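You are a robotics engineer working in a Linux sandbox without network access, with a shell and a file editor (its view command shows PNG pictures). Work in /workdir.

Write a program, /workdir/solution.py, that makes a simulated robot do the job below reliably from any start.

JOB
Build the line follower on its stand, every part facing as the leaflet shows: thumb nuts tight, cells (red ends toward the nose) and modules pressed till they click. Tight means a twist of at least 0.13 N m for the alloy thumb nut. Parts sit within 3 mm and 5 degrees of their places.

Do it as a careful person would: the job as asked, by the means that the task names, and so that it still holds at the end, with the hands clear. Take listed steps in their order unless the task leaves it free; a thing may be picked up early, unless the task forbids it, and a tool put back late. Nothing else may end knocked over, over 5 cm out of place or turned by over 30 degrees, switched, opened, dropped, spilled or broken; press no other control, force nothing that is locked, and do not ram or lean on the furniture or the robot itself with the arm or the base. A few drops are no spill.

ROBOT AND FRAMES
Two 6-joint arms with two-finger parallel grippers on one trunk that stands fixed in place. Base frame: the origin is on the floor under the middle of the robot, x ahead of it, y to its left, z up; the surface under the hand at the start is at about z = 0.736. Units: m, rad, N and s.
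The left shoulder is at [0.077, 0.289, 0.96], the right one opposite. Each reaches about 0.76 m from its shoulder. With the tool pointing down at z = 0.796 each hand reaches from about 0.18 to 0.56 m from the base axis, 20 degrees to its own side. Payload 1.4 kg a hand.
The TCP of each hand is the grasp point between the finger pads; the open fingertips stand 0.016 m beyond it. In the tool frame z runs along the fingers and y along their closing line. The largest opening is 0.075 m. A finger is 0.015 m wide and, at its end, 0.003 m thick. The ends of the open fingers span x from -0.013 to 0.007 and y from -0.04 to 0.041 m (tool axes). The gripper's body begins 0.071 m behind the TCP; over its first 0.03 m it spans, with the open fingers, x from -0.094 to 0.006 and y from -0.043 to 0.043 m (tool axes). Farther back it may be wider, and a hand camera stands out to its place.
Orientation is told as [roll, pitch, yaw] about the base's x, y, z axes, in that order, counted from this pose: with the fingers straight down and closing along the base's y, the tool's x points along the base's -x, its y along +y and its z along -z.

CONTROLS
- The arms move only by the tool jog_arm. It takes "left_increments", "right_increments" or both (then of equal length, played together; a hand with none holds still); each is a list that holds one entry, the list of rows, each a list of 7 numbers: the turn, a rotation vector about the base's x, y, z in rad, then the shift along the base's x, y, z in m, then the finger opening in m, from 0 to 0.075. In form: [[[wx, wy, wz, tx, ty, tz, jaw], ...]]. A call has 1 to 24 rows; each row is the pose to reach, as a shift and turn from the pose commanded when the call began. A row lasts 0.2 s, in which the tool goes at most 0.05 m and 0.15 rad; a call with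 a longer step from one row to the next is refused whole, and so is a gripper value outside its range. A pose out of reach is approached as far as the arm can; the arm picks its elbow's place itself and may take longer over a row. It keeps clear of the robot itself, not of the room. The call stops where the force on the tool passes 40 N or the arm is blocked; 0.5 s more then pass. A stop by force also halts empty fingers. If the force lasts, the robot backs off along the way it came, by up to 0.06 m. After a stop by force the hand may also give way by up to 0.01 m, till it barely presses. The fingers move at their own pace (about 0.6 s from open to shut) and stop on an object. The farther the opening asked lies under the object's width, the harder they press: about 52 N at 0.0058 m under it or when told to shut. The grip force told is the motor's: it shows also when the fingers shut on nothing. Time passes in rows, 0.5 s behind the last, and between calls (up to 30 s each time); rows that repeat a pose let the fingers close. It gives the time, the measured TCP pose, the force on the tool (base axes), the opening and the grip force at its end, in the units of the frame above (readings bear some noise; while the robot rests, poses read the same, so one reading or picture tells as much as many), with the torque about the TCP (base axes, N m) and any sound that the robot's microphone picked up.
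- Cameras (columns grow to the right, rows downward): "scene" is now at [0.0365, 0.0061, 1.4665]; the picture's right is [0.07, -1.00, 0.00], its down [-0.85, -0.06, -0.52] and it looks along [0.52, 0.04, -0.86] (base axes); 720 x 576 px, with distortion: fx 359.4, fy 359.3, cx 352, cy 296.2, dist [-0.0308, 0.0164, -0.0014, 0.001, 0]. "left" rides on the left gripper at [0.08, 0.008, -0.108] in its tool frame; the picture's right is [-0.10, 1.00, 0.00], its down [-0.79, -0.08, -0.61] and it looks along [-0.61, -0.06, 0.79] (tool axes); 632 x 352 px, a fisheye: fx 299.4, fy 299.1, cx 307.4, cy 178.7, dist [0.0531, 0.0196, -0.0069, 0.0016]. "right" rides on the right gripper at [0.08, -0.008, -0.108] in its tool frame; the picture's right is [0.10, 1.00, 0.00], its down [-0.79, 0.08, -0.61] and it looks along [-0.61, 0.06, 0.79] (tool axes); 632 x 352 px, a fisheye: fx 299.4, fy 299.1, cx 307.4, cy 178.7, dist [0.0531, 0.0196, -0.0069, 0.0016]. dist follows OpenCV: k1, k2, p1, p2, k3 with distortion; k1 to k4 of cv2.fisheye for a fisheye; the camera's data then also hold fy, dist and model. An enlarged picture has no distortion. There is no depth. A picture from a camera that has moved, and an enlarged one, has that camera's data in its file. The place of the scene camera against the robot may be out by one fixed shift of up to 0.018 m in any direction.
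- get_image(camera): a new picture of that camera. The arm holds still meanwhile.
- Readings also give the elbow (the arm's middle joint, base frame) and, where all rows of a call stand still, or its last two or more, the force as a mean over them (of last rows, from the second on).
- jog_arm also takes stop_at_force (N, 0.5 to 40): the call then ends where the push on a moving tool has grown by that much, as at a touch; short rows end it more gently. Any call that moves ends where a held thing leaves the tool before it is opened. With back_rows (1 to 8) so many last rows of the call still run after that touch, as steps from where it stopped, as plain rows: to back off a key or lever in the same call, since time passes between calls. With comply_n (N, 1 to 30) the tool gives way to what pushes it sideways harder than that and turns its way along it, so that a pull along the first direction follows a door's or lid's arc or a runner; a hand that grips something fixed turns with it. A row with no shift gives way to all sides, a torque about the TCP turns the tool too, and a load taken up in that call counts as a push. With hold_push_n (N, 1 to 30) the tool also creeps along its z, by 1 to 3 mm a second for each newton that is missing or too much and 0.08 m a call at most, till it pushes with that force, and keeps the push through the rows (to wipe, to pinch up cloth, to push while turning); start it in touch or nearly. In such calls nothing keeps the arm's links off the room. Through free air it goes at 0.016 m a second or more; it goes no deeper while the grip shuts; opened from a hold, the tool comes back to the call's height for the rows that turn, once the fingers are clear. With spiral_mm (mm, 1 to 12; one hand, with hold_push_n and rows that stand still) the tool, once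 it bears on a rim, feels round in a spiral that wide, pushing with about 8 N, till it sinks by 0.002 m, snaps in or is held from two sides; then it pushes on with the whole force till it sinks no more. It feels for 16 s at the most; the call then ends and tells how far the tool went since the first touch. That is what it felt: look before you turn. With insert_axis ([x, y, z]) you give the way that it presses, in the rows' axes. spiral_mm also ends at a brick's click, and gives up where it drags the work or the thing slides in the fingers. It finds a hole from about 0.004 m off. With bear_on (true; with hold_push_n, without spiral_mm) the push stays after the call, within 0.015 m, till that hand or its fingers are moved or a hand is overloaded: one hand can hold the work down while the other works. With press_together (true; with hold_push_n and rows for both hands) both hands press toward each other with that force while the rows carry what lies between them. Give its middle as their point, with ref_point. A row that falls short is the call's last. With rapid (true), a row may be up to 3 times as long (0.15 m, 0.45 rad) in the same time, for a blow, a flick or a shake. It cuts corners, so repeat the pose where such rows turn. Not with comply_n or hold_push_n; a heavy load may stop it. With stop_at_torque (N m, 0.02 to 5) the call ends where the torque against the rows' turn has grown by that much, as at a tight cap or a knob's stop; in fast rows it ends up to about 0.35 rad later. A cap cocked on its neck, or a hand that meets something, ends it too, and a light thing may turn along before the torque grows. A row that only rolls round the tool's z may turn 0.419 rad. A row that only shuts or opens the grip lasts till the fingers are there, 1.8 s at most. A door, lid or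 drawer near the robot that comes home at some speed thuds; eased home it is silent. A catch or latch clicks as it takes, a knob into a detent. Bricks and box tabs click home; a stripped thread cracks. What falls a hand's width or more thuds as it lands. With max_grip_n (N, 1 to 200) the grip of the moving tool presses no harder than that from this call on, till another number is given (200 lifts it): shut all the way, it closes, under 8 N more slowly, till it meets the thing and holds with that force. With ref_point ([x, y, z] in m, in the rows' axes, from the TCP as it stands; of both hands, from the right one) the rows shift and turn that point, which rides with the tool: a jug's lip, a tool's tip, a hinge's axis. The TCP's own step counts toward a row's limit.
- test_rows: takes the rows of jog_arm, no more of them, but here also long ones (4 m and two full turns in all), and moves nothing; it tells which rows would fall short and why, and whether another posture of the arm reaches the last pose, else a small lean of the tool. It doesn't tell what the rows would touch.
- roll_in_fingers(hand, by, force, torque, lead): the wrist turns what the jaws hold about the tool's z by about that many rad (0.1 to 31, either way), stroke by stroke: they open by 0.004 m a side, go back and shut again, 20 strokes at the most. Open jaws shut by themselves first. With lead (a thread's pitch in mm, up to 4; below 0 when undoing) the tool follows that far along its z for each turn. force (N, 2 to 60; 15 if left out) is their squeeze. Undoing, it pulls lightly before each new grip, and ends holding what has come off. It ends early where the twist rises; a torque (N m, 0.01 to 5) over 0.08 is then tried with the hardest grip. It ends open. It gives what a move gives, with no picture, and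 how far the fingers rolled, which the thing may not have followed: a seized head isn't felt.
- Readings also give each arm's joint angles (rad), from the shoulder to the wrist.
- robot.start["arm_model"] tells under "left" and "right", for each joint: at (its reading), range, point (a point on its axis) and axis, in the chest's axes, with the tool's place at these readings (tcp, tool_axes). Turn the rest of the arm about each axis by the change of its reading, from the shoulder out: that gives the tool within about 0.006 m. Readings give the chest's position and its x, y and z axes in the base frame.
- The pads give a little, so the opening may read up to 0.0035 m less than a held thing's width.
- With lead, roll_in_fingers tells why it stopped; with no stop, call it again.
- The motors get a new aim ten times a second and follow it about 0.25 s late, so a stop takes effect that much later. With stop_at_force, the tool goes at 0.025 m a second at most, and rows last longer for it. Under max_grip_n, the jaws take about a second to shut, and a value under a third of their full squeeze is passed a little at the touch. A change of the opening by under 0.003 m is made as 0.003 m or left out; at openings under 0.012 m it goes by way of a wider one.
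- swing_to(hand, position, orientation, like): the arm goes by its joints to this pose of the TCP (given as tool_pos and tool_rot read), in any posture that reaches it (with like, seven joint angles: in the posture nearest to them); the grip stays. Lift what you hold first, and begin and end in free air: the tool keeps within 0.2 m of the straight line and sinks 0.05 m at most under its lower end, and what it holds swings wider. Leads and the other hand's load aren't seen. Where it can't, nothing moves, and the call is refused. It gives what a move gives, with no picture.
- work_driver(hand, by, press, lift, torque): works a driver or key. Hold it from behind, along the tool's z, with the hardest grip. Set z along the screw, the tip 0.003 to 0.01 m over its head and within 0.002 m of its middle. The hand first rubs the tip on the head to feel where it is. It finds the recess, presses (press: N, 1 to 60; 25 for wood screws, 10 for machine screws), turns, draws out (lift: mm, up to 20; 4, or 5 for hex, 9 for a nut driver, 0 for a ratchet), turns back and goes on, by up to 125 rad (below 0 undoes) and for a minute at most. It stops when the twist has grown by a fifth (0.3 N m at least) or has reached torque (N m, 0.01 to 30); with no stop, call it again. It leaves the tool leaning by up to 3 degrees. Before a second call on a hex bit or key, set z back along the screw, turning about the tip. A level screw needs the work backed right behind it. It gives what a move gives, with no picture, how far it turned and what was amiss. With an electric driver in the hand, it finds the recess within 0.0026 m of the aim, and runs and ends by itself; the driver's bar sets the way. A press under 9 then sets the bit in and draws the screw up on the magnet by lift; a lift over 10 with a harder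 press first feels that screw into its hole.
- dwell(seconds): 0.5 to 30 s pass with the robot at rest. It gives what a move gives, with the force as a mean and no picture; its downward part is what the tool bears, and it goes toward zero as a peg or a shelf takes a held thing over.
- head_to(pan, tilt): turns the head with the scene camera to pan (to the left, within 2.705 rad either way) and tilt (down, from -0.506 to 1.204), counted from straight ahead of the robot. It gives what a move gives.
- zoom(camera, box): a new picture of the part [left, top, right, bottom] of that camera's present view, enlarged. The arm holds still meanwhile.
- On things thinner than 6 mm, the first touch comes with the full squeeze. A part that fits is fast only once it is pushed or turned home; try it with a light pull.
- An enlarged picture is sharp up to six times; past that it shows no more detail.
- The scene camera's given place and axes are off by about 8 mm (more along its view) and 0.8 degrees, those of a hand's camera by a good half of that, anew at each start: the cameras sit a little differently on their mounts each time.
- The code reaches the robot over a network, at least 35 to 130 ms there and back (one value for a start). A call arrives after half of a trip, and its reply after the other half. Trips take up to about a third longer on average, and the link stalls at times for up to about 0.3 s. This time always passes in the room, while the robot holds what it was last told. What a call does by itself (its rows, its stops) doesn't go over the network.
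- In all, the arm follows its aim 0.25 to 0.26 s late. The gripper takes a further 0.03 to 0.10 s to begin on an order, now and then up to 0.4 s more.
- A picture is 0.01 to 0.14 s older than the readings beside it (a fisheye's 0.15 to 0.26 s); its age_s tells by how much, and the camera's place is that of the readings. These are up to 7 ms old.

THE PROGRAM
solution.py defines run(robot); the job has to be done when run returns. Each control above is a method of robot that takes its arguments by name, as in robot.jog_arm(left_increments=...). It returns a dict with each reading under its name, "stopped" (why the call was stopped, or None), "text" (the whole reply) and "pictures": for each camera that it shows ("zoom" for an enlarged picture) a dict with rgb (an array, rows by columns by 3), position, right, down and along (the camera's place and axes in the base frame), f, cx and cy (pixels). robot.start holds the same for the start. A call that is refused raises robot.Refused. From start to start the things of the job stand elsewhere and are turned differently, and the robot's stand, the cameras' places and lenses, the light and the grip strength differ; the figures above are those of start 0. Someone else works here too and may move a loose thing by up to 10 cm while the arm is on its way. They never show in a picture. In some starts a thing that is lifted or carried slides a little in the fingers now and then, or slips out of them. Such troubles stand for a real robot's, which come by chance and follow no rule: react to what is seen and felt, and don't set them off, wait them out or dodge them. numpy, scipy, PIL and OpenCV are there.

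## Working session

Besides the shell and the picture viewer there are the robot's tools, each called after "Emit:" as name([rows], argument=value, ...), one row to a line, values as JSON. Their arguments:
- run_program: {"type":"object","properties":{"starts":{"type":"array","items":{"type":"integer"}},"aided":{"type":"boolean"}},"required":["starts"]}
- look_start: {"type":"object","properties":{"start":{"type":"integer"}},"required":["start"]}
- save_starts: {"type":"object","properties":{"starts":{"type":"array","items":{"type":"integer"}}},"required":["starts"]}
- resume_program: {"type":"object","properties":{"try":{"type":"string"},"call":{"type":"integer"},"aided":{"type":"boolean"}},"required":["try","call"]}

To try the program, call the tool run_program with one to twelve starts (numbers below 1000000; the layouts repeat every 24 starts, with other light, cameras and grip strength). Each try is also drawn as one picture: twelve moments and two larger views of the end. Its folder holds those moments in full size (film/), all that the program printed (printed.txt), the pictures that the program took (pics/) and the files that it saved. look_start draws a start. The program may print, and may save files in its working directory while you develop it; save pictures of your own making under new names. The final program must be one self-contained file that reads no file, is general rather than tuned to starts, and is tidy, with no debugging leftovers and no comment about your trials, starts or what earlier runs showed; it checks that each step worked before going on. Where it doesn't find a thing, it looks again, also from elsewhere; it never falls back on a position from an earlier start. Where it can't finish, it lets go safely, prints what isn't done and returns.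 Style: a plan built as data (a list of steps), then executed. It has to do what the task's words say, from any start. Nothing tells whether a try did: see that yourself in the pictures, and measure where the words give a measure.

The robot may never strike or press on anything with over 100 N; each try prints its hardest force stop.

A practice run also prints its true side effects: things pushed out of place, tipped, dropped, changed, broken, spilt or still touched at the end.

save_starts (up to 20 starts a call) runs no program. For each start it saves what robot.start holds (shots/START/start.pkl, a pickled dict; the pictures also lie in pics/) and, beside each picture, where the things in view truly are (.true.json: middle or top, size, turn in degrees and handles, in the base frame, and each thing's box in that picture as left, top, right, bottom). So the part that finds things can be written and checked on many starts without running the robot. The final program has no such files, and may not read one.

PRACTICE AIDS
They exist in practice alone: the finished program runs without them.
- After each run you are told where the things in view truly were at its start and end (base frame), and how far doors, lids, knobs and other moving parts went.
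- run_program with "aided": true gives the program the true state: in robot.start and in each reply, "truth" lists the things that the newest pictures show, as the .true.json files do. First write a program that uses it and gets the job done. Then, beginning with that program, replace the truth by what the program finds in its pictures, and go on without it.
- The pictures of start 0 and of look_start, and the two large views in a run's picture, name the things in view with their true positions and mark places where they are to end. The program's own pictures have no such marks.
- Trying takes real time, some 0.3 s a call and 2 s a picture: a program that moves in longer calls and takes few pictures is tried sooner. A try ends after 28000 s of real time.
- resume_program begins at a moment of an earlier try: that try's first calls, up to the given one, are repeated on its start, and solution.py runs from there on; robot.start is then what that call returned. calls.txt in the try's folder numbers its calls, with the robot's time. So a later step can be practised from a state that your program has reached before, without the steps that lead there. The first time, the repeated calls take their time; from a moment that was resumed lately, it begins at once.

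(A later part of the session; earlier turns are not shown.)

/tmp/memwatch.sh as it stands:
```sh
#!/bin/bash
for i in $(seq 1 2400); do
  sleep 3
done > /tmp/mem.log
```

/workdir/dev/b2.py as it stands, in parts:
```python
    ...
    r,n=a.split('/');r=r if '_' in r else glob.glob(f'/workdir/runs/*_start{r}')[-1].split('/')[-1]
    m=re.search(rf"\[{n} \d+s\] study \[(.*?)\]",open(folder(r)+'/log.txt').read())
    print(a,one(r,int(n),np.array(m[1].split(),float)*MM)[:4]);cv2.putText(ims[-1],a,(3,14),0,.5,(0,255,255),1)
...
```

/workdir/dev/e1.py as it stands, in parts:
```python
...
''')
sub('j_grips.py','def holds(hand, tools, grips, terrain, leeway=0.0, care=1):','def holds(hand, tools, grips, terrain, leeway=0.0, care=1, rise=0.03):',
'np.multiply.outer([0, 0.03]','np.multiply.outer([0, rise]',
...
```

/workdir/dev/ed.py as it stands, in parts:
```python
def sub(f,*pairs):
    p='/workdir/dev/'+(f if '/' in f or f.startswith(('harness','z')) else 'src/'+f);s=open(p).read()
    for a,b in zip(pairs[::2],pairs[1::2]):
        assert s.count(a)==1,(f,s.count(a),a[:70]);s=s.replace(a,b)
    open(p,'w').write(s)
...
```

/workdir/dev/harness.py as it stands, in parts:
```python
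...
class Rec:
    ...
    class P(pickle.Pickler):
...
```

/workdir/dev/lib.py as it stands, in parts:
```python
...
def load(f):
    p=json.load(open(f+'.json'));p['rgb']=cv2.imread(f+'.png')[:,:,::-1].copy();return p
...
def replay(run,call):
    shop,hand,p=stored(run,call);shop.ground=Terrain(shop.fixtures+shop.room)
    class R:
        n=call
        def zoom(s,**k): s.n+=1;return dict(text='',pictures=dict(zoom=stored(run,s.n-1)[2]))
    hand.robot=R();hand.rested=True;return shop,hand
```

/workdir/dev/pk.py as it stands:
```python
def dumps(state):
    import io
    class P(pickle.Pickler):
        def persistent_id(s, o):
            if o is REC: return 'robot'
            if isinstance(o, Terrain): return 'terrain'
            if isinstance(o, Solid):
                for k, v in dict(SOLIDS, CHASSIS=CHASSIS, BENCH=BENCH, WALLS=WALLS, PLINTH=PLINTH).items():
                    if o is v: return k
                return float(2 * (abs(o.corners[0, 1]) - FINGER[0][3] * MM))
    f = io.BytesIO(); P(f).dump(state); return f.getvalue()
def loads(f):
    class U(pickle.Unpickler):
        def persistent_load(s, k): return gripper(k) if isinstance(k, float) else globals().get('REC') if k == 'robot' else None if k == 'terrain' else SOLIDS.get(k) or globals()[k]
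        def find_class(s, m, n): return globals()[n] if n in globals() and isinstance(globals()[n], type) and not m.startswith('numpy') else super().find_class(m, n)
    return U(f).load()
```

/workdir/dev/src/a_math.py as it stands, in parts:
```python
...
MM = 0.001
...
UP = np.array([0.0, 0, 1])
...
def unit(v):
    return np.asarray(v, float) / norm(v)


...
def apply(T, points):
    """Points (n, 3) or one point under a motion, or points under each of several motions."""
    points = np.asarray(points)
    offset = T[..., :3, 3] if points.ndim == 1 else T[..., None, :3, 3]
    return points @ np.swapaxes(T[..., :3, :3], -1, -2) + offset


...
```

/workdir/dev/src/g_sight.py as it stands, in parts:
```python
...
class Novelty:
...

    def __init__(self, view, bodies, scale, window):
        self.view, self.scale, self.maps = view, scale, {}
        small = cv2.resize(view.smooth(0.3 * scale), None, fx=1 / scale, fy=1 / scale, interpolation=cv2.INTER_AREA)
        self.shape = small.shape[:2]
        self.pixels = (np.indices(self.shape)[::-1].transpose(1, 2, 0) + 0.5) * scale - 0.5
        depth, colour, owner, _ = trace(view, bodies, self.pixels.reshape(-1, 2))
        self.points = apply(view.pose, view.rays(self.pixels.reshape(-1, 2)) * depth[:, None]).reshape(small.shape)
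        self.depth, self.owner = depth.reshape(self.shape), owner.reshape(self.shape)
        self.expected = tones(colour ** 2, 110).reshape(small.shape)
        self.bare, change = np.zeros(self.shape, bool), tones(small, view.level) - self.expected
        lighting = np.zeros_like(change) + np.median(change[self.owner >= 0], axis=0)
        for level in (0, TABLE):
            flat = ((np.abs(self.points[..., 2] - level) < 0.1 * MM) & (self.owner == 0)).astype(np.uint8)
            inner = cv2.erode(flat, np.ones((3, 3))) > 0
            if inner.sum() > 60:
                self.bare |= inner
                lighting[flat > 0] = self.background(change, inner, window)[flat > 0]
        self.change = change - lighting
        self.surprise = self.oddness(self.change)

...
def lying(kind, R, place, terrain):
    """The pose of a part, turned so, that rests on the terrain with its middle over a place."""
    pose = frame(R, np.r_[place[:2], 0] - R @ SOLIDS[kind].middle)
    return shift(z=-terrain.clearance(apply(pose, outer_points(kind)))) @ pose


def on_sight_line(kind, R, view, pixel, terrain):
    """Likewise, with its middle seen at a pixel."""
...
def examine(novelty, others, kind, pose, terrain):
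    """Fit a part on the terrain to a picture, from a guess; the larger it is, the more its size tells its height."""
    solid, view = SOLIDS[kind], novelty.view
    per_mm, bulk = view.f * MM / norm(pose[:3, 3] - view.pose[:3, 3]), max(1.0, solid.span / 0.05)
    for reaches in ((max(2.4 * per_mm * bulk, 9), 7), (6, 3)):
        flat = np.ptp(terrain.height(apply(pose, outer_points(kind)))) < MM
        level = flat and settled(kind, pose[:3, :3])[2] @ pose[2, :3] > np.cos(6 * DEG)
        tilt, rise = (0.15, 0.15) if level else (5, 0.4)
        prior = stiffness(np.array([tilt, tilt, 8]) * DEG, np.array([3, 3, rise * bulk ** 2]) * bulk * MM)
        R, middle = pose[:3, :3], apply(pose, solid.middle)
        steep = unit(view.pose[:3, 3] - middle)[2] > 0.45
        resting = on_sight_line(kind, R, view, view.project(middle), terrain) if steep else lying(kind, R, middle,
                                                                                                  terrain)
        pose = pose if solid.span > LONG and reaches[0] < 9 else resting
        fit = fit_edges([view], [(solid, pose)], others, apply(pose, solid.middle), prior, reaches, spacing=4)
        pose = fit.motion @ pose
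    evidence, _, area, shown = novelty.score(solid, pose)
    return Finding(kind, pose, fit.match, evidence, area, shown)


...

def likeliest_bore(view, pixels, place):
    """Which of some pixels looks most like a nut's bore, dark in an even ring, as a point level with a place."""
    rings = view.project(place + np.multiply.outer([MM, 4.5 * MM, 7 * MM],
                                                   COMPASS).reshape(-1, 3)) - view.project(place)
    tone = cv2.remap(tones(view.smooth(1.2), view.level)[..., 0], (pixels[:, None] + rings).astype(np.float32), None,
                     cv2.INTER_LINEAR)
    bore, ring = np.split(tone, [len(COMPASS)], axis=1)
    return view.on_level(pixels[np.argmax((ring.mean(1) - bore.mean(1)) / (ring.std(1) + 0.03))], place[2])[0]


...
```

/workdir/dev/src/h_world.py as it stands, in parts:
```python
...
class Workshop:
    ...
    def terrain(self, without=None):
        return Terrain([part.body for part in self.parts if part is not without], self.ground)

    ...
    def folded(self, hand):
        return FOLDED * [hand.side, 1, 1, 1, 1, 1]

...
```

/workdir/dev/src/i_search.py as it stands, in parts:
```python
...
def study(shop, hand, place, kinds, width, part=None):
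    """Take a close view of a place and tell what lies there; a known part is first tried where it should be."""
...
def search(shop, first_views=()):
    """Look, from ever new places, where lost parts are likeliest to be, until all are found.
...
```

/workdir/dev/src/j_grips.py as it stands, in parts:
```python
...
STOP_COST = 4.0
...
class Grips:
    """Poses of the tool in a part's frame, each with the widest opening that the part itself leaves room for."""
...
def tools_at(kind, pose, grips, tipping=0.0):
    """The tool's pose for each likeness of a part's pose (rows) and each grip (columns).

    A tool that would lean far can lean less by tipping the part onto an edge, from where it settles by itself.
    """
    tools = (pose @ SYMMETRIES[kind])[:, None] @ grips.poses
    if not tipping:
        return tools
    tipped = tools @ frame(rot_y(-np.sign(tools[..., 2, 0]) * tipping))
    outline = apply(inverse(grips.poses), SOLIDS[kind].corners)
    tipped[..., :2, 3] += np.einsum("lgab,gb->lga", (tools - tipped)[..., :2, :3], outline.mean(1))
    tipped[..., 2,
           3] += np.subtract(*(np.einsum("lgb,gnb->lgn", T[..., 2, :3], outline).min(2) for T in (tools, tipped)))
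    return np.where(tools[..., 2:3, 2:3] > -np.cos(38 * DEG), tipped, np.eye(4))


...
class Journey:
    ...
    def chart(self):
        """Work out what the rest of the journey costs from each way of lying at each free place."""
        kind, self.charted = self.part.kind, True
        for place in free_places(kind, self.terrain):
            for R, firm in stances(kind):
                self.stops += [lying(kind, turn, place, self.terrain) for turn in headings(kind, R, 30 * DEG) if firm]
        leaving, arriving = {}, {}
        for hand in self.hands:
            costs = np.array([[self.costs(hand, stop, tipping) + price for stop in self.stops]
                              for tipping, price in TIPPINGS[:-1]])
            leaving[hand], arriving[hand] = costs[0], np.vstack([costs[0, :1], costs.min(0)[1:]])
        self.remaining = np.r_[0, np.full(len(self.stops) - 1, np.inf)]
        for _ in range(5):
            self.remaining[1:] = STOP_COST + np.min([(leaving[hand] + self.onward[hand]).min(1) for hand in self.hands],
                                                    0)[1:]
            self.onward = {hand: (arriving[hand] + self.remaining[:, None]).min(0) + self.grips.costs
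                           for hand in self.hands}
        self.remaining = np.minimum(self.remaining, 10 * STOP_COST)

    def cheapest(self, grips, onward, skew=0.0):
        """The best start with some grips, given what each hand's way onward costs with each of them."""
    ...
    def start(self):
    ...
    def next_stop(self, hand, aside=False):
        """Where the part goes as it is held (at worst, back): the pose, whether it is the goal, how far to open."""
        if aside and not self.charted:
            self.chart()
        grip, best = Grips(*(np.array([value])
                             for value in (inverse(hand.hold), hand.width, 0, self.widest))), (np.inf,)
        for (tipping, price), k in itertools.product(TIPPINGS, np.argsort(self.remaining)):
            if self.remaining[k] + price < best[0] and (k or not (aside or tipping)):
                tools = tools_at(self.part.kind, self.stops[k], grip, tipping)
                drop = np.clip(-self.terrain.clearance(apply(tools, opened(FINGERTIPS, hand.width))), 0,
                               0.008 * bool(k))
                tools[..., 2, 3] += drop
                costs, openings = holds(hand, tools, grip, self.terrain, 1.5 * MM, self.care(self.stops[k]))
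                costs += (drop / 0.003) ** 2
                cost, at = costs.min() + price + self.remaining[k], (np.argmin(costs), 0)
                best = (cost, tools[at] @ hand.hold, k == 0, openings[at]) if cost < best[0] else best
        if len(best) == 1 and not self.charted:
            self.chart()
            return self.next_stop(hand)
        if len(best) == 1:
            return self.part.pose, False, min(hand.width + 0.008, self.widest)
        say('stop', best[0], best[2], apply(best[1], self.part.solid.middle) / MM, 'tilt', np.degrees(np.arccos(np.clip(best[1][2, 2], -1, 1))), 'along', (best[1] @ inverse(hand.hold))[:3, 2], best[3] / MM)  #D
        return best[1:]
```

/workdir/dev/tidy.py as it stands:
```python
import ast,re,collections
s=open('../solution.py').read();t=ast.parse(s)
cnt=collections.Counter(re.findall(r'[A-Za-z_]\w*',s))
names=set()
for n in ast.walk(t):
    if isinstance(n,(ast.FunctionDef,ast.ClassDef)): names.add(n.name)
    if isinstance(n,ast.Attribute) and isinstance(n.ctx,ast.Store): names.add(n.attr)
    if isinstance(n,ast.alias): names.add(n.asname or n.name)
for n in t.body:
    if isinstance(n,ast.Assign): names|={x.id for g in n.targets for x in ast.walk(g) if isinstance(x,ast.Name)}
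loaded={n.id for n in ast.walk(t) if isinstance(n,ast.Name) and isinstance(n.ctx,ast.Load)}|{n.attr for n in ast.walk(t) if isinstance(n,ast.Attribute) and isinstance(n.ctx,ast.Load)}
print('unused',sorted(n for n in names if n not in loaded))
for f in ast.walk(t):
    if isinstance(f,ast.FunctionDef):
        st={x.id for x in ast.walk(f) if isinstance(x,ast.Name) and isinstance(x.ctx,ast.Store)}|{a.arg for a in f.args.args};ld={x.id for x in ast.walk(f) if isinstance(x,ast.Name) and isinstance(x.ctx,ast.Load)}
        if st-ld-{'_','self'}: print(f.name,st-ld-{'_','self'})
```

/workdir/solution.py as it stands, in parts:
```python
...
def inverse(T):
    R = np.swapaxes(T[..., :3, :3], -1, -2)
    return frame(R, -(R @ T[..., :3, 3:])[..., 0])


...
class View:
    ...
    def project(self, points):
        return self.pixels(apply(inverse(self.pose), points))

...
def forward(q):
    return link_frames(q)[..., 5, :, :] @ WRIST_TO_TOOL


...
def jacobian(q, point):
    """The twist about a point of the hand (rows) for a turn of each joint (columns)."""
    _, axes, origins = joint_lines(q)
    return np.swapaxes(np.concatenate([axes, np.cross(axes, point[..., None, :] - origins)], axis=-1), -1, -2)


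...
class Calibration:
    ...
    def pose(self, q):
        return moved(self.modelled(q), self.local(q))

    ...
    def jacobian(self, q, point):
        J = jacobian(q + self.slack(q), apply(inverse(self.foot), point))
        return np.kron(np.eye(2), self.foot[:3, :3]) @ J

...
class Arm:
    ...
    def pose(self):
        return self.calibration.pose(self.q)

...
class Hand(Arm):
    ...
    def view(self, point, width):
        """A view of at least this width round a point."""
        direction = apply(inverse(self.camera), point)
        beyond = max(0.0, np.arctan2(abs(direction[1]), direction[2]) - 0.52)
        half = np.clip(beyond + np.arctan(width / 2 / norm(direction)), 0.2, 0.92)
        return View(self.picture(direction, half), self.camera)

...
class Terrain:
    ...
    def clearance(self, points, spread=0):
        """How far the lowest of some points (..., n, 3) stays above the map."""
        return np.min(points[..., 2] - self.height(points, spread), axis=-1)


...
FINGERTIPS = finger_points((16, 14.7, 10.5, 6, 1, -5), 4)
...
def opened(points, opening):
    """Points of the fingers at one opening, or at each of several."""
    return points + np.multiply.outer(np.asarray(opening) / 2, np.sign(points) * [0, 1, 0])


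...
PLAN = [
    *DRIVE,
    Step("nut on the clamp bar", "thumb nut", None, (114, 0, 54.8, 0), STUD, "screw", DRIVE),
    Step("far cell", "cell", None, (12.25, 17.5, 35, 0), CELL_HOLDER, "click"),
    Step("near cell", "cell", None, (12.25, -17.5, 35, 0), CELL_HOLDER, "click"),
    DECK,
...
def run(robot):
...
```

```bash
cd /workdir/dev; grep -E "\] study" ../runs/063_start20/log.txt | cut -c1-60 | head -16; cat > m2.py <<'EOF'
exec(open('lib.py').read())
import tracemalloc, re
tracemalloc.start(); P={}
def wrap(owner,name):
    f=owner[name] if isinstance(owner,dict) else getattr(owner,name)
    def g(*a,**k):
        tracemalloc.reset_peak();b=tracemalloc.get_traced_memory()[0];r=f(*a,**k);c,p=tracemalloc.get_traced_memory()
        o=P.get(name,(0,0));P[name]=(max(o[0],round((p-b)/1e6)),max(o[1],round(c/1e6)));return r
    owner.__setitem__(name,g) if isinstance(owner,dict) else setattr(owner,name,g)
for n in ('likeliest_bore','fit_edges'): wrap(globals(),n)
for n in ('__init__','score'): wrap(Novelty,n)
for l in [l for l in open('../runs/063_start20/log.txt') if '] study' in l][:14]:
    call=int(l[1:].split()[0]);place=np.array(re.search(r'study \[(.*?)\]',l).group(1).split(),float)*MM
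    shop,hand=replay('063',call);P.clear()
    kinds=sorted({p.kind for p in shop.lost+shop.parts if not (p.fitted or p.on_rest)})
    study(shop,hand,place,kinds,0.1);print(call,P)
EOF
python m2.py; sed -n '/^class Novelty/,/    def spots/p' src/g_sight.py
```

```text
[13 15s] study [255.37 -41.97   7.  ] [('driv', 0, 1042, 481
[14 15s] study [ 87.88 134.63   7.  ] [('thum', 0, 671, 343,
[15 15s] study [ 311.8  -156.15   -5.  ] [('line', 179, 572,
[16 15s] study [ 293.89 -268.61   -5.  ] [('thum', 0, 427, 3
[19 50s] study [344.13 -15.53   7.  ] [('rang', 90, 3398, 14
[20 50s] study [455.82 -99.1   -5.  ] [('cont', 0, 1651, 860
[23 63s] study [134.13  -1.66   7.  ] [('thum', 174, -437, 3
[28 74s] study [-212.56  -70.35    7.  ] [('cell', 0, 3175, 
[29 74s] study [-10.75 122.92   7.  ] [('line', 0, 939, 449,
[30 74s] study [-242.54   43.1     7.  ] []
[31 74s] study [-102.89  -46.45    7.  ] []
[34 124s] study [-281.19 -122.65    4.68] [('cell', 11, 1166
[35 124s] study [-296.56  -97.09    7.  ] [('cell', 12, 1133
[36 124s] study [-339.74   37.29    7.  ] []
[39 150s] study [-281.45 -128.79    1.18] [('cell', 7, 2763,
[40 150s] study [-134.48   -1.78    7.  ] []
13 {'__init__': (10, 13), 'score': (6, 41), 'likeliest_bore': (14, 35), 'fit_edges': (10, 41)}
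14 {'__init__': (21, 16), 'score': (14, 82), 'likeliest_bore': (14, 75), 'fit_edges': (10, 82)}
15 {'__init__': (13, 15), 'score': (6, 41), 'likeliest_bore': (10, 34), 'fit_edges': (10, 41)}
16 {'__init__': (20, 16), 'likeliest_bore': (14, 37), 'fit_edges': (10, 46), 'score': (7, 46)}
19 {'__init__': (14, 15), 'score': (16, 41), 'likeliest_bore': (10, 35), 'fit_edges': (10, 41)}
20 {'__init__': (10, 14), 'score': (8, 42), 'likeliest_bore': (14, 37), 'fit_edges': (10, 42)}
23 {'__init__': (41, 21), 'likeliest_bore': (14, 54), 'fit_edges': (10, 75), 'score': (15, 75)}
28 {'__init__': (40, 21), 'score': (18, 111), 'likeliest_bore': (14, 102), 'fit_edges': (10, 111)}
29 {'__init__': (21, 16), 'score': (11, 69), 'likeliest_bore': (14, 63), 'fit_edges': (10, 69)}
30 {'__init__': (41, 21), 'score': (26, 168), 'likeliest_bore': (14, 156), 'fit_edges': (10, 168)}
31 {'__init__': (10, 14), 'likeliest_bore': (14, 28), 'fit_edges': (10, 33), 'score': (2, 33)}
34 {'__init__': (10, 14), 'score': (6, 53), 'likeliest_bore': (14, 42), 'fit_edges': (10, 53)}
35 {'__init__': (10, 14), 'score': (5, 51), 'likeliest_bore': (14, 41), 'fit_edges': (10, 51)}
36 {'__init__': (14, 15), 'score': (4, 45), 'likeliest_bore': (10, 37), 'fit_edges': (10, 45)}
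class Novelty:
    """How a picture, at a coarser scale, differs from the known bodies in it."""

    def __init__(self, view, bodies, scale, window):
        self.view, self.scale, self.maps = view, scale, {}
        small = cv2.resize(view.smooth(0.3 * scale), None, fx=1 / scale, fy=1 / scale, interpolation=cv2.INTER_AREA)
        self.shape = small.shape[:2]
        self.pixels = (np.indices(self.shape)[::-1].transpose(1, 2, 0) + 0.5) * scale - 0.5
        depth, colour, owner, _ = trace(view, bodies, self.pixels.reshape(-1, 2))
        self.points = apply(view.pose, view.rays(self.pixels.reshape(-1, 2)) * depth[:, None]).reshape(small.shape)
        self.depth, self.owner = depth.reshape(self.shape), owner.reshape(self.shape)
        self.expected = tones(colour ** 2, 110).reshape(small.shape)
        self.bare, change = np.zeros(self.shape, bool), tones(small, view.level) - self.expected
        lighting = np.zeros_like(change) + np.median(change[self.owner >= 0], axis=0)
        for level in (0, TABLE):
            flat = ((np.abs(self.points[..., 2] - level) < 0.1 * MM) & (self.owner == 0)).astype(np.uint8)
            inner = cv2.erode(flat, np.ones((3, 3))) > 0
            if inner.sum() > 60:
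                self.bare |= inner
                lighting[flat > 0] = self.background(change, inner, window)[flat > 0]
        self.change = change - lighting
        self.surprise = self.oddness(self.change)

    @staticmethod
    def oddness(change):
        """Shadows make a surface darker, and hardly change its hue."""
        light = change[..., 0] / np.where(change[..., 0] > 0, 0.06, 0.16)
        return np.sqrt(light ** 2 + np.sum(change[..., 1:] ** 2, axis=-1) / (0.035 + 0.1 * np.abs(change[..., 0])) ** 2)

    def background(self, change, mask, window):
        smooth = np.zeros_like(change) + np.median(change[mask], axis=0)
        for width, tolerance in ((2 * window, 6), (window, 3), (window, 2)):
            weight = (mask / (1 + (self.oddness(change - smooth) / tolerance) ** 4)).astype(np.float32)[..., None]
            blurred = cv2.GaussianBlur(np.dstack([(change - smooth) * weight, weight]), (0, 0), width)
            smooth += blurred[..., :3] / (blurred[..., 3:] + 0.02)
        return smooth

    def spots(self, colours=()):
```

```bash
cd /workdir/dev; sed -n '/    def evidence/,/^def /p' src/g_sight.py | head -70; grep -n "PALETTE\|evidence(" src/*.py
```

```text
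    def evidence(self, colour):
        """For each place of the picture, how much better a colour explains it than the known bodies do."""
        key = tuple(np.round(colour / 10))
        if key not in self.maps:
            meant = tones((10 * np.array(key)) ** 2, 110) - self.expected
            miss = (self.change - meant) / np.array([0.4, 0.14, 0.14])
            miss[..., 1:] /= 1 + 1.2 * np.linalg.norm(meant[..., 1:], axis=-1, keepdims=True)
            plain = np.where(self.bare, np.minimum(self.surprise, 8), np.minimum(self.surprise / 3, 2.5))
            self.maps[key] = np.log((1 + plain ** 2 / 2) / (2 + np.minimum(np.sum(miss ** 2, axis=-1), 40)))
        return self.maps[key]

    def score(self, solid, pose, reach=0, stride=1):
        """The evidence for a body at the best of some shifts, that shift, its area (mm2) and the share that shows."""
        corners = self.view.project(apply(pose, solid.corners))
        at, skip = (corners + 0.5) / self.scale, max(1, stride // 2)
        low, high = (np.clip(end, 0, self.shape[::-1]).astype(int) for end in (at.min(0), at.max(0) + 1))
        places = np.mgrid[low[1]:high[1]:skip, low[0]:high[0]:skip].reshape(2, -1)
        depth, colour, owner, _ = trace(self.view, [(solid, pose)], self.pixels[tuple(places)])
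        shown = (owner == 0) & (depth < self.depth[tuple(places)] + 0.004)
        if not shown.any():
            return -np.inf, np.zeros(2), 0.0, 0.0
        steps = stride * np.mgrid[-reach:reach + 1, -reach:reach + 1].reshape(2, -1, 1)
        at = np.clip(places[:, None, shown] + steps, 0, np.array(self.shape)[:, None, None] - 1)
        shades, which = np.unique(np.round(colour[shown], -1), axis=0, return_inverse=True)
        totals = sum(self.evidence(shade)[tuple(at[..., which.ravel() == k])].sum(1) for k, shade in enumerate(shades))
        area = (depth[shown].mean() * skip * self.scale / self.view.f / MM) ** 2
        share = self.view.inside(corners).mean() * shown.sum() / np.sum(owner == 0)
        return area * totals.max(), steps[::-1, totals.argmax(), 0] * self.scale, area * shown.sum(), share


@cache
def outer_points(kind):
src/g_sight.py:59:            alike = (self.evidence(0.8 * np.array(COLOURS[colour])) > 0.3) & (self.depth > 0.15)
src/g_sight.py:76:        metal = np.where(raised, self.evidence(0.6 * np.array(COLOURS["steel"])).clip(-1), -1)
src/g_sight.py:81:    def evidence(self, colour):
src/g_sight.py:105:        totals = sum(self.evidence(shade)[tuple(at[..., which.ravel() == k])].sum(1) for k, shade in enumerate(shades))
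src/g_sight.py:279:        gains = np.max([novelty.evidence(shade * colour)[near] for colour in colours.values() for shade in (1, 0.6)],
src/g_sight.py:284:        elif novelty.evidence(0.8 * colours[MAIN_COLOURS[kind]])[near].clip(0).sum() < 0.1 * gains.sum():
```

```bash
cd /workdir/dev; cat > m3.py <<'EOF'
exec(open('lib.py').read())
import re,resource
out=[]
for l in [l for l in open('../runs/063_start20/log.txt') if '] study' in l][:14]:
    call=int(l[1:].split()[0]);place=np.array(re.search(r'study \[(.*?)\]',l).group(1).split(),float)*MM
    shop,hand=replay('063',call)
    f=study(shop,hand,place,sorted({p.kind for p in shop.lost+shop.parts if not (p.fitted or p.on_rest)}),0.1)
    out.append(f and (f.kind,f.pose))
if sys.argv[1]=='a': pickle.dump(out,open('/tmp/st.pkl','wb'))
else: print([(a is b) if a is None or b is None else (a[0]==b[0] and np.abs(a[1]-b[1]).max()<1e-5) for a,b in zip(out,pickle.load(open('/tmp/st.pkl','rb')))].count(True),len(out))
print('maxrss',resource.getrusage(0).ru_maxrss//1024)
EOF
python m3.py a; python - <<'EOF'
from ed import sub
sub('g_sight.py','''            self.maps[key] = np.log((1 + plain ** 2 / 2) / (2 + np.minimum(np.sum(miss ** 2, axis=-1), 40)))
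''','''            odds = (1 + plain ** 2 / 2) / (2 + np.minimum(np.sum(miss ** 2, axis=-1), 40))
            self.maps[key] = np.log(odds).astype(np.float32)
''')
sub('j_grips.py','''    tipped[..., 2,
           3] += np.subtract(*(np.einsum("lgb,gnb->lgn", T[..., 2, :3], outline).min(2) for T in (tools, tipped)))
''','''    lowest = [np.einsum("lgb,gnb->lgn", T[..., 2, :3], outline).min(2) for T in (tools, tipped)]
    tipped[..., 2, 3] += lowest[0] - lowest[1]
''',
'''            self.remaining[1:] = STOP_COST + np.min([(leaving[hand] + self.onward[hand]).min(1) for hand in self.hands],
                                                    0)[1:]
''','''            cheapest = np.min([(leaving[hand] + self.onward[hand]).min(1) for hand in self.hands], axis=0)
            self.remaining[1:] = STOP_COST + cheapest[1:]
''',
'''        grip, best = Grips(*(np.array([value])
                             for value in (inverse(hand.hold), hand.width, 0, self.widest))), (np.inf,)
''','''        grip = Grips(*(np.array([value]) for value in (inverse(hand.hold), hand.width, 0, self.widest)))
        best = (np.inf,)
''')
EOF
python m3.py b; python build.py; python tidy.py; awk 'length>120' ../solution.py | wc -l
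```

```text
maxrss 280
14 14
maxrss 209
unused []
0
```

```bash
cd /workdir/dev; python - <<'EOF'
import glob,re
for f in sorted(glob.glob('src/*.py')):
    L=open(f).read().split('\n')
    for i,l in enumerate(L):
        ind=len(l)-len(l.lstrip())
        if ind>=24 and len(l.strip())<22 and not l.rstrip().endswith('#D') and L[i-1].rstrip().endswith(','):
            print(f[4:],i+1);print(L[i-1]);print(l)
EOF
grep -nE "#" ../solution.py | grep -v "^[0-9]*:# ---" | cut -c1-130 | head -40; sed -n 1,12p ../solution.py
```

```text
e_arm.py 178
        self.values = np.c_[np.array([5.5, 6, 5.5, 9, 10, 10]) * 1e-3, np.full(6, 0.145), np.full(6, 0.035),
                            np.zeros(6)]
e_arm.py 286
            reply = self.robot.swing_to(hand=self.hand, position=pose[:3, 3].tolist(), orientation=turn.tolist(),
                                        like=self.angles)
g_sight.py 202
        resting = on_sight_line(kind, R, view, view.project(middle), terrain) if steep else lying(kind, R, middle,
                                                                                                  terrain)
h_world.py 103
        lift = np.linalg.lstsq(jacobian((start + end) / 2, forward((start + end) / 2)[:3, 3])[3:, :4], UP,
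                               rcond=0.05)[0]
j_grips.py 268
                drop = np.clip(-self.terrain.clearance(apply(tools, opened(FINGERTIPS, hand.width))), 0,
                               0.008 * bool(k))
k_handle.py 118
            costs = np.where(possible, worth + 3 * effort + 3 * turns[:, 2, 2] - 2 * np.abs(turns[:, :, 1] @ way),
                             np.inf)
18:# Rigid motions
121:# Solids made of convex pieces (given in mm)
201:# The kit (mm). The board's frame has its origin under the middle of the chassis,
202:# x toward the tail, y away from the robot and z up from the board's top.
341:# The parts that wait on rests of the bench, and where the rests hold them.
354:# The motions that leave a part looking and working the same.
397:# Sections of a finger: z, the span of x, and the span of y outward from the pad (tool axes).
414:# Fitting solids to pictures
694:# An arm: its kinematics, its calibration from pictures and its moves
1059:# Finding the board, and a hand with its camera
1247:# Keeping clear: a map of heights, and the bulk of a hand and its arm
1368:# Noticing things on the bench and telling what they are
1671:# What is known of the bench, and getting about above it
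1845:# Searching for parts
2027:# Ways to grip the parts, and journeys from where they lie to where they belong
2307:# Picking up and putting down
2492:# Fitting a held part to its seat
2686:# Screwing a thumb nut down
2804:# The plan, in the order of the leaflet, and its execution
import copy
import itertools
import time
from dataclasses import dataclass
from functools import cache, partial

import cv2
import numpy as np
from scipy.spatial import ConvexHull
from scipy.spatial.transform import Rotation

MM = 0.001
```

```bash
cd /workdir/dev; sed -n 196,206p src/g_sight.py; sed -n 96,108p src/h_world.py; sed -n 112,122p src/k_handle.py; grep -v '#D' src/m_nut.py
```

```text
        level = flat and settled(kind, pose[:3, :3])[2] @ pose[2, :3] > np.cos(6 * DEG)
        tilt, rise = (0.15, 0.15) if level else (5, 0.4)
        prior = stiffness(np.array([tilt, tilt, 8]) * DEG, np.array([3, 3, rise * bulk ** 2]) * bulk * MM)
        R, middle = pose[:3, :3], apply(pose, solid.middle)
        steep = unit(view.pose[:3, 3] - middle)[2] > 0.45
        resting = on_sight_line(kind, R, view, view.project(middle), terrain) if steep else lying(kind, R, middle,
                                                                                                  terrain)
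        pose = pose if solid.span > LONG and reaches[0] < 9 else resting
        fit = fit_edges([view], [(solid, pose)], others, apply(pose, solid.middle), prior, reaches, spacing=4)
        pose = fit.motion @ pose
    evidence, _, area, shown = novelty.score(solid, pose)
        clear = np.minimum(self.headroom(hand, path, terrain), 0.008)
        return list(path[:1 + np.argmax(clear - 1e-4 * np.arange(len(path)))])

    def route(self, hand, start, end, terrain):
        """The shortest clear one of many arched ways between two postures, as a function of the share gone."""
        random = np.random.default_rng(0)
        lift = np.linalg.lstsq(jacobian((start + end) / 2, forward((start + end) / 2)[:3, 3])[3:, :4], UP,
                               rcond=0.05)[0]
        bulges = [np.r_[lift * height, 0, 0] for height in np.arange(0, 0.2, 0.02)]
        bulges += [(self.folded(hand) - (start + end) / 2) * random.random() * [0, 1, 1, 1, 1, 0]
                   + random.normal(0, 0.15, 6) for _ in range(200)]

        def way(bulge, shares):
                 & (terrain.clearance(apply(stroke, HAND_BODY), 7).min(0) > 0.004))
        for hand in shop.hands:
            q = hand.calibration.rough_joints(stroke)
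            effort = strain(q).max(0)
            possible = clear & (effort < 1) & (plinth_clearance(hand, q).min(0) > 0)
            costs = np.where(possible, worth + 3 * effort + 3 * turns[:, 2, 2] - 2 * np.abs(turns[:, :, 1] @ way),
                             np.inf)
            if possible.any():
                yield costs.min(), hand, tools[costs.argmin()], way


# ----------------------------------------------------------------------------
# Screwing a thumb nut down
# ----------------------------------------------------------------------------

PITCH = 0.8 * MM
THREAD = 6 * PITCH
TIGHT = 0.15
WRIST_DRAG = 0.07
PUSH = 1.5
TIP_ROOM = 2 * MM
LIGHT_SQUEEZE, SQUEEZE = 0.0032, 0.008
STEADY_ELBOW = -0.83


class Spanner:
    """A hand's postures round a nut, ordered so that going through them turns it clockwise.

    A slight lean is best, as the wrist can then make the strokes while the arm stays nearly still.
    """

    STEP = 2 * np.pi / len(SYMMETRIES["thumb nut"])
    CENTRED = np.diag(1 / np.r_[np.radians([2, 2, 8]), 2.2 * MM, 2.2 * MM, 2.2 * MM])

    def __init__(self, shop, nut, seat):
        self.shop, self.nut, self.seat = shop, nut, seat
        grips, terrain, choices = grips_of(nut.kind, 5), shop.terrain(nut), []
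        for hand in shop.hands:
            costs, openings = holds(hand, tools_at(nut.kind, shift(z=-TIP_ROOM) @ seat, grips), grips, terrain,
                                    rise=THREAD + TIP_ROOM)
            for k in np.flatnonzero(np.isfinite(costs).sum(0) > 3):
                q = hand.calibration.rough_joints(seat @ SYMMETRIES[nut.kind] @ grips.poses[k])
                usable = np.isfinite(costs[:, k]) & (q[:, 2] > STEADY_ELBOW)
                for possible, run in itertools.groupby(np.argsort(q[:, 5]), usable.__getitem__):
                    run = list(run)
                    if possible and len(run) > 3:
                        cost = ((60 + 100 * np.ptp(q[run, :3], axis=0).sum()) / (len(run) - 1) + 2 * grips.costs[k]
                                + costs[run, k].mean() + (hand is not shop.working))
                        choices.append((cost, hand, SYMMETRIES[nut.kind][run[0]] @ grips.poses[k], grips.widths[k],
                                        openings[run, k].min(), q[run]))
        if not choices:
            raise Trouble("there is no room to turn the thumb nut")
        _, self.hand, self.grip, self.width, opening, q = min(choices, key=lambda choice: choice[0])
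        self.open, self.shut = min(opening, self.width + 0.012), self.width - LIGHT_SQUEEZE
        self.last, self.middle = len(q) - 1, np.argmin(np.abs(q[:, 5]))
        self.at, self.pace = self.middle, min(1.45, 0.17 / np.abs(np.diff(q[:, :5], axis=0)).max())

    def tool(self, place):
        return shift(z=self.nut.thread) @ self.seat @ frame(rot_z(-place * self.STEP)) @ self.grip

    def sweep(self, end, pace, push=0.0):
        """Aims that lead from the present place of the stroke to another, with a gentle start and finish."""
        hand, rows = self.hand, np.arange(1, int(abs(end - self.at) / pace + 1.2 * pace) + 2)
        speeds = np.minimum(pace, 0.5 * np.minimum(rows, rows[::-1]))
        places = self.at + (end - self.at) * np.cumsum(speeds) / speeds.sum()
        start, *path = (hand.joints(self.tool(place)) for place in (self.at, *places))
        wrench = np.r_[0, 0, 0, -push * UP]
        return [aim + hand.loaded(q, self.nut.middle, wrench)
                for aim, q in zip(hand.aims_along(start, path)[0], [*path, path[-1]])]

    def note_place(self):
        turn = self.hand.pose[:3, :3] @ self.tool(self.last / 2)[:3, :3].T
        self.at = self.last / 2 - rot_vector(turn)[2] / self.STEP

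    def go_back(self, start):
        """Ease off, open, go back and see that the fingers stand round the nut."""
        hand, back = self.hand, self.sweep(start, self.pace)
        rest = hand.aim_for(hand.q, np.zeros(6))
        if hand.send([rest, rest, *back], [hand.jaw] + [self.open] * (len(back) + 1), rapid=True)["stopped"]:
            raise Trouble("the hand is held up at the thumb nut")
        hand.settle(self.tool(start), self.nut.middle, self.CENTRED, 3)
        self.note_place()

    def turn(self, end, pace, **options):
        """Shut the fingers and turn the nut; tells whether the turn was stopped."""
        hand, start = self.hand, self.at
        shutting = [hand.aim_for(hand.q, np.zeros(6))] if hand.jaw != self.shut else []
        aims = shutting + self.sweep(end, pace, PUSH)
        stopped = hand.send(aims, [self.shut] * len(aims), **options)["stopped"]
        self.note_place()
        if hand.gap < max(self.shut + 0.0008, self.width - 0.005):
            raise Trouble("the fingers have lost the thumb nut")
        self.nut.thread = max(0.0, self.nut.thread - (self.at - start) * self.STEP / (2 * np.pi) * PITCH)
        return stopped

    def resists(self):
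        """With a new grip, where the wrist reads truest, try short turns: a tight nut holds the hand back."""
        self.go_back(max(0, min(self.middle, self.last - 1)))
        twists = []
        for step in (0.3, 0.3, 0.3):
            self.turn(self.at + step, 0.5)
            twists.append(self.hand.twist - WRIST_DRAG)
        self.hand.grip(self.shut)
        return max(twists) > TIGHT

    def tighten(self):
        """Run the nut down briskly with a light grip, then with a hard one and a feel for its stop,
        until it has twice withstood the twist of a tight one."""
        hand, nut = self.hand, self.nut
        hand.jaw = self.open
        self.shop.travel(hand, hand.joints(shift(z=0.018) @ self.tool(self.at)))
        if not locate(self.shop, hand, nut, [shift(z=nut.thread) @ self.seat]):
            lose(self.shop, nut)
            raise Trouble("the thumb nut is not on its stud")
        hand.approach(self.tool(self.at))
        while nut.thread > 0.2 * PITCH:
            self.go_back(0)
            self.turn(min(self.last, (nut.thread / PITCH - 0.08) * 2 * np.pi / self.STEP), self.pace, rapid=True)
        self.shut = self.width - SQUEEZE
        for _ in range(int(7 * 2 * np.pi / self.STEP / self.last)):
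            self.go_back(0)
            stopped = self.turn(self.last, 0.5, stop_at_torque=0.16)
            if (stopped or hand.twist > TIGHT + WRIST_DRAG) and self.resists() and self.resists():
                hand.grip(self.open)
                withdraw(hand)
                return hand
        raise Trouble("the thumb nut does not get tight")
```

```bash
cd /workdir/dev; python - <<'EOF'
from ed import sub
sub('g_sight.py','''        steep = unit(view.pose[:3, 3] - middle)[2] > 0.45
        resting = on_sight_line(kind, R, view, view.project(middle), terrain) if steep else lying(kind, R, middle,
                                                                                                  terrain)
''','''        if unit(view.pose[:3, 3] - middle)[2] > 0.45:
            resting = on_sight_line(kind, R, view, view.project(middle), terrain)
        else:
            resting = lying(kind, R, middle, terrain)
''')
sub('h_world.py','''        random = np.random.default_rng(0)
        lift = np.linalg.lstsq(jacobian((start + end) / 2, forward((start + end) / 2)[:3, 3])[3:, :4], UP,
                               rcond=0.05)[0]
''','''        random, halfway = np.random.default_rng(0), (start + end) / 2
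        lift = np.linalg.lstsq(jacobian(halfway, forward(halfway)[:3, 3])[3:, :4], UP, rcond=0.05)[0]
''','(self.folded(hand) - (start + end) / 2)','(self.folded(hand) - halfway)')
sub('k_handle.py','''            costs = np.where(possible, worth + 3 * effort + 3 * turns[:, 2, 2] - 2 * np.abs(turns[:, :, 1] @ way),
                             np.inf)
''','''            costs = worth + 3 * effort + 3 * turns[:, 2, 2] - 2 * np.abs(turns[:, :, 1] @ way)
            costs = np.where(possible, costs, np.inf)
''')
sub('j_grips.py','''                drop = np.clip(-self.terrain.clearance(apply(tools, opened(FINGERTIPS, hand.width))), 0,
                               0.008 * bool(k))
''','''                tips = self.terrain.clearance(apply(tools, opened(FINGERTIPS, hand.width)))
                drop = np.clip(-tips, 0, 0.008 * bool(k))
''')
p='src/a_math.py';s=open(p).read()
open(p,'w').write('''"""Build the line follower on its stand.

PLAN, near the end of this file, lists the leaflet's steps, and run() carries them out one by one. Solid models of
the kit are fitted to the pictures: that finds the parts, and it tells where the soft arms truly are. Each part is
picked up, gripped anew on the bench if need be, led into its seat, pressed or screwed home, and seen to sit.
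"""

'''+s)
EOF
python build.py; python tidy.py; awk 'length>120' ../solution.py | wc -l; python m3.py b; cp ../solution.py ../final_064.py; md5sum ../solution.py; (nohup bash /tmp/memwatch.sh >/dev/null 2>&1 &)
```

```text
unused []
0
14 14
maxrss 212
af02218106ed2e6efc09d98ea92c2488  ../solution.py
```

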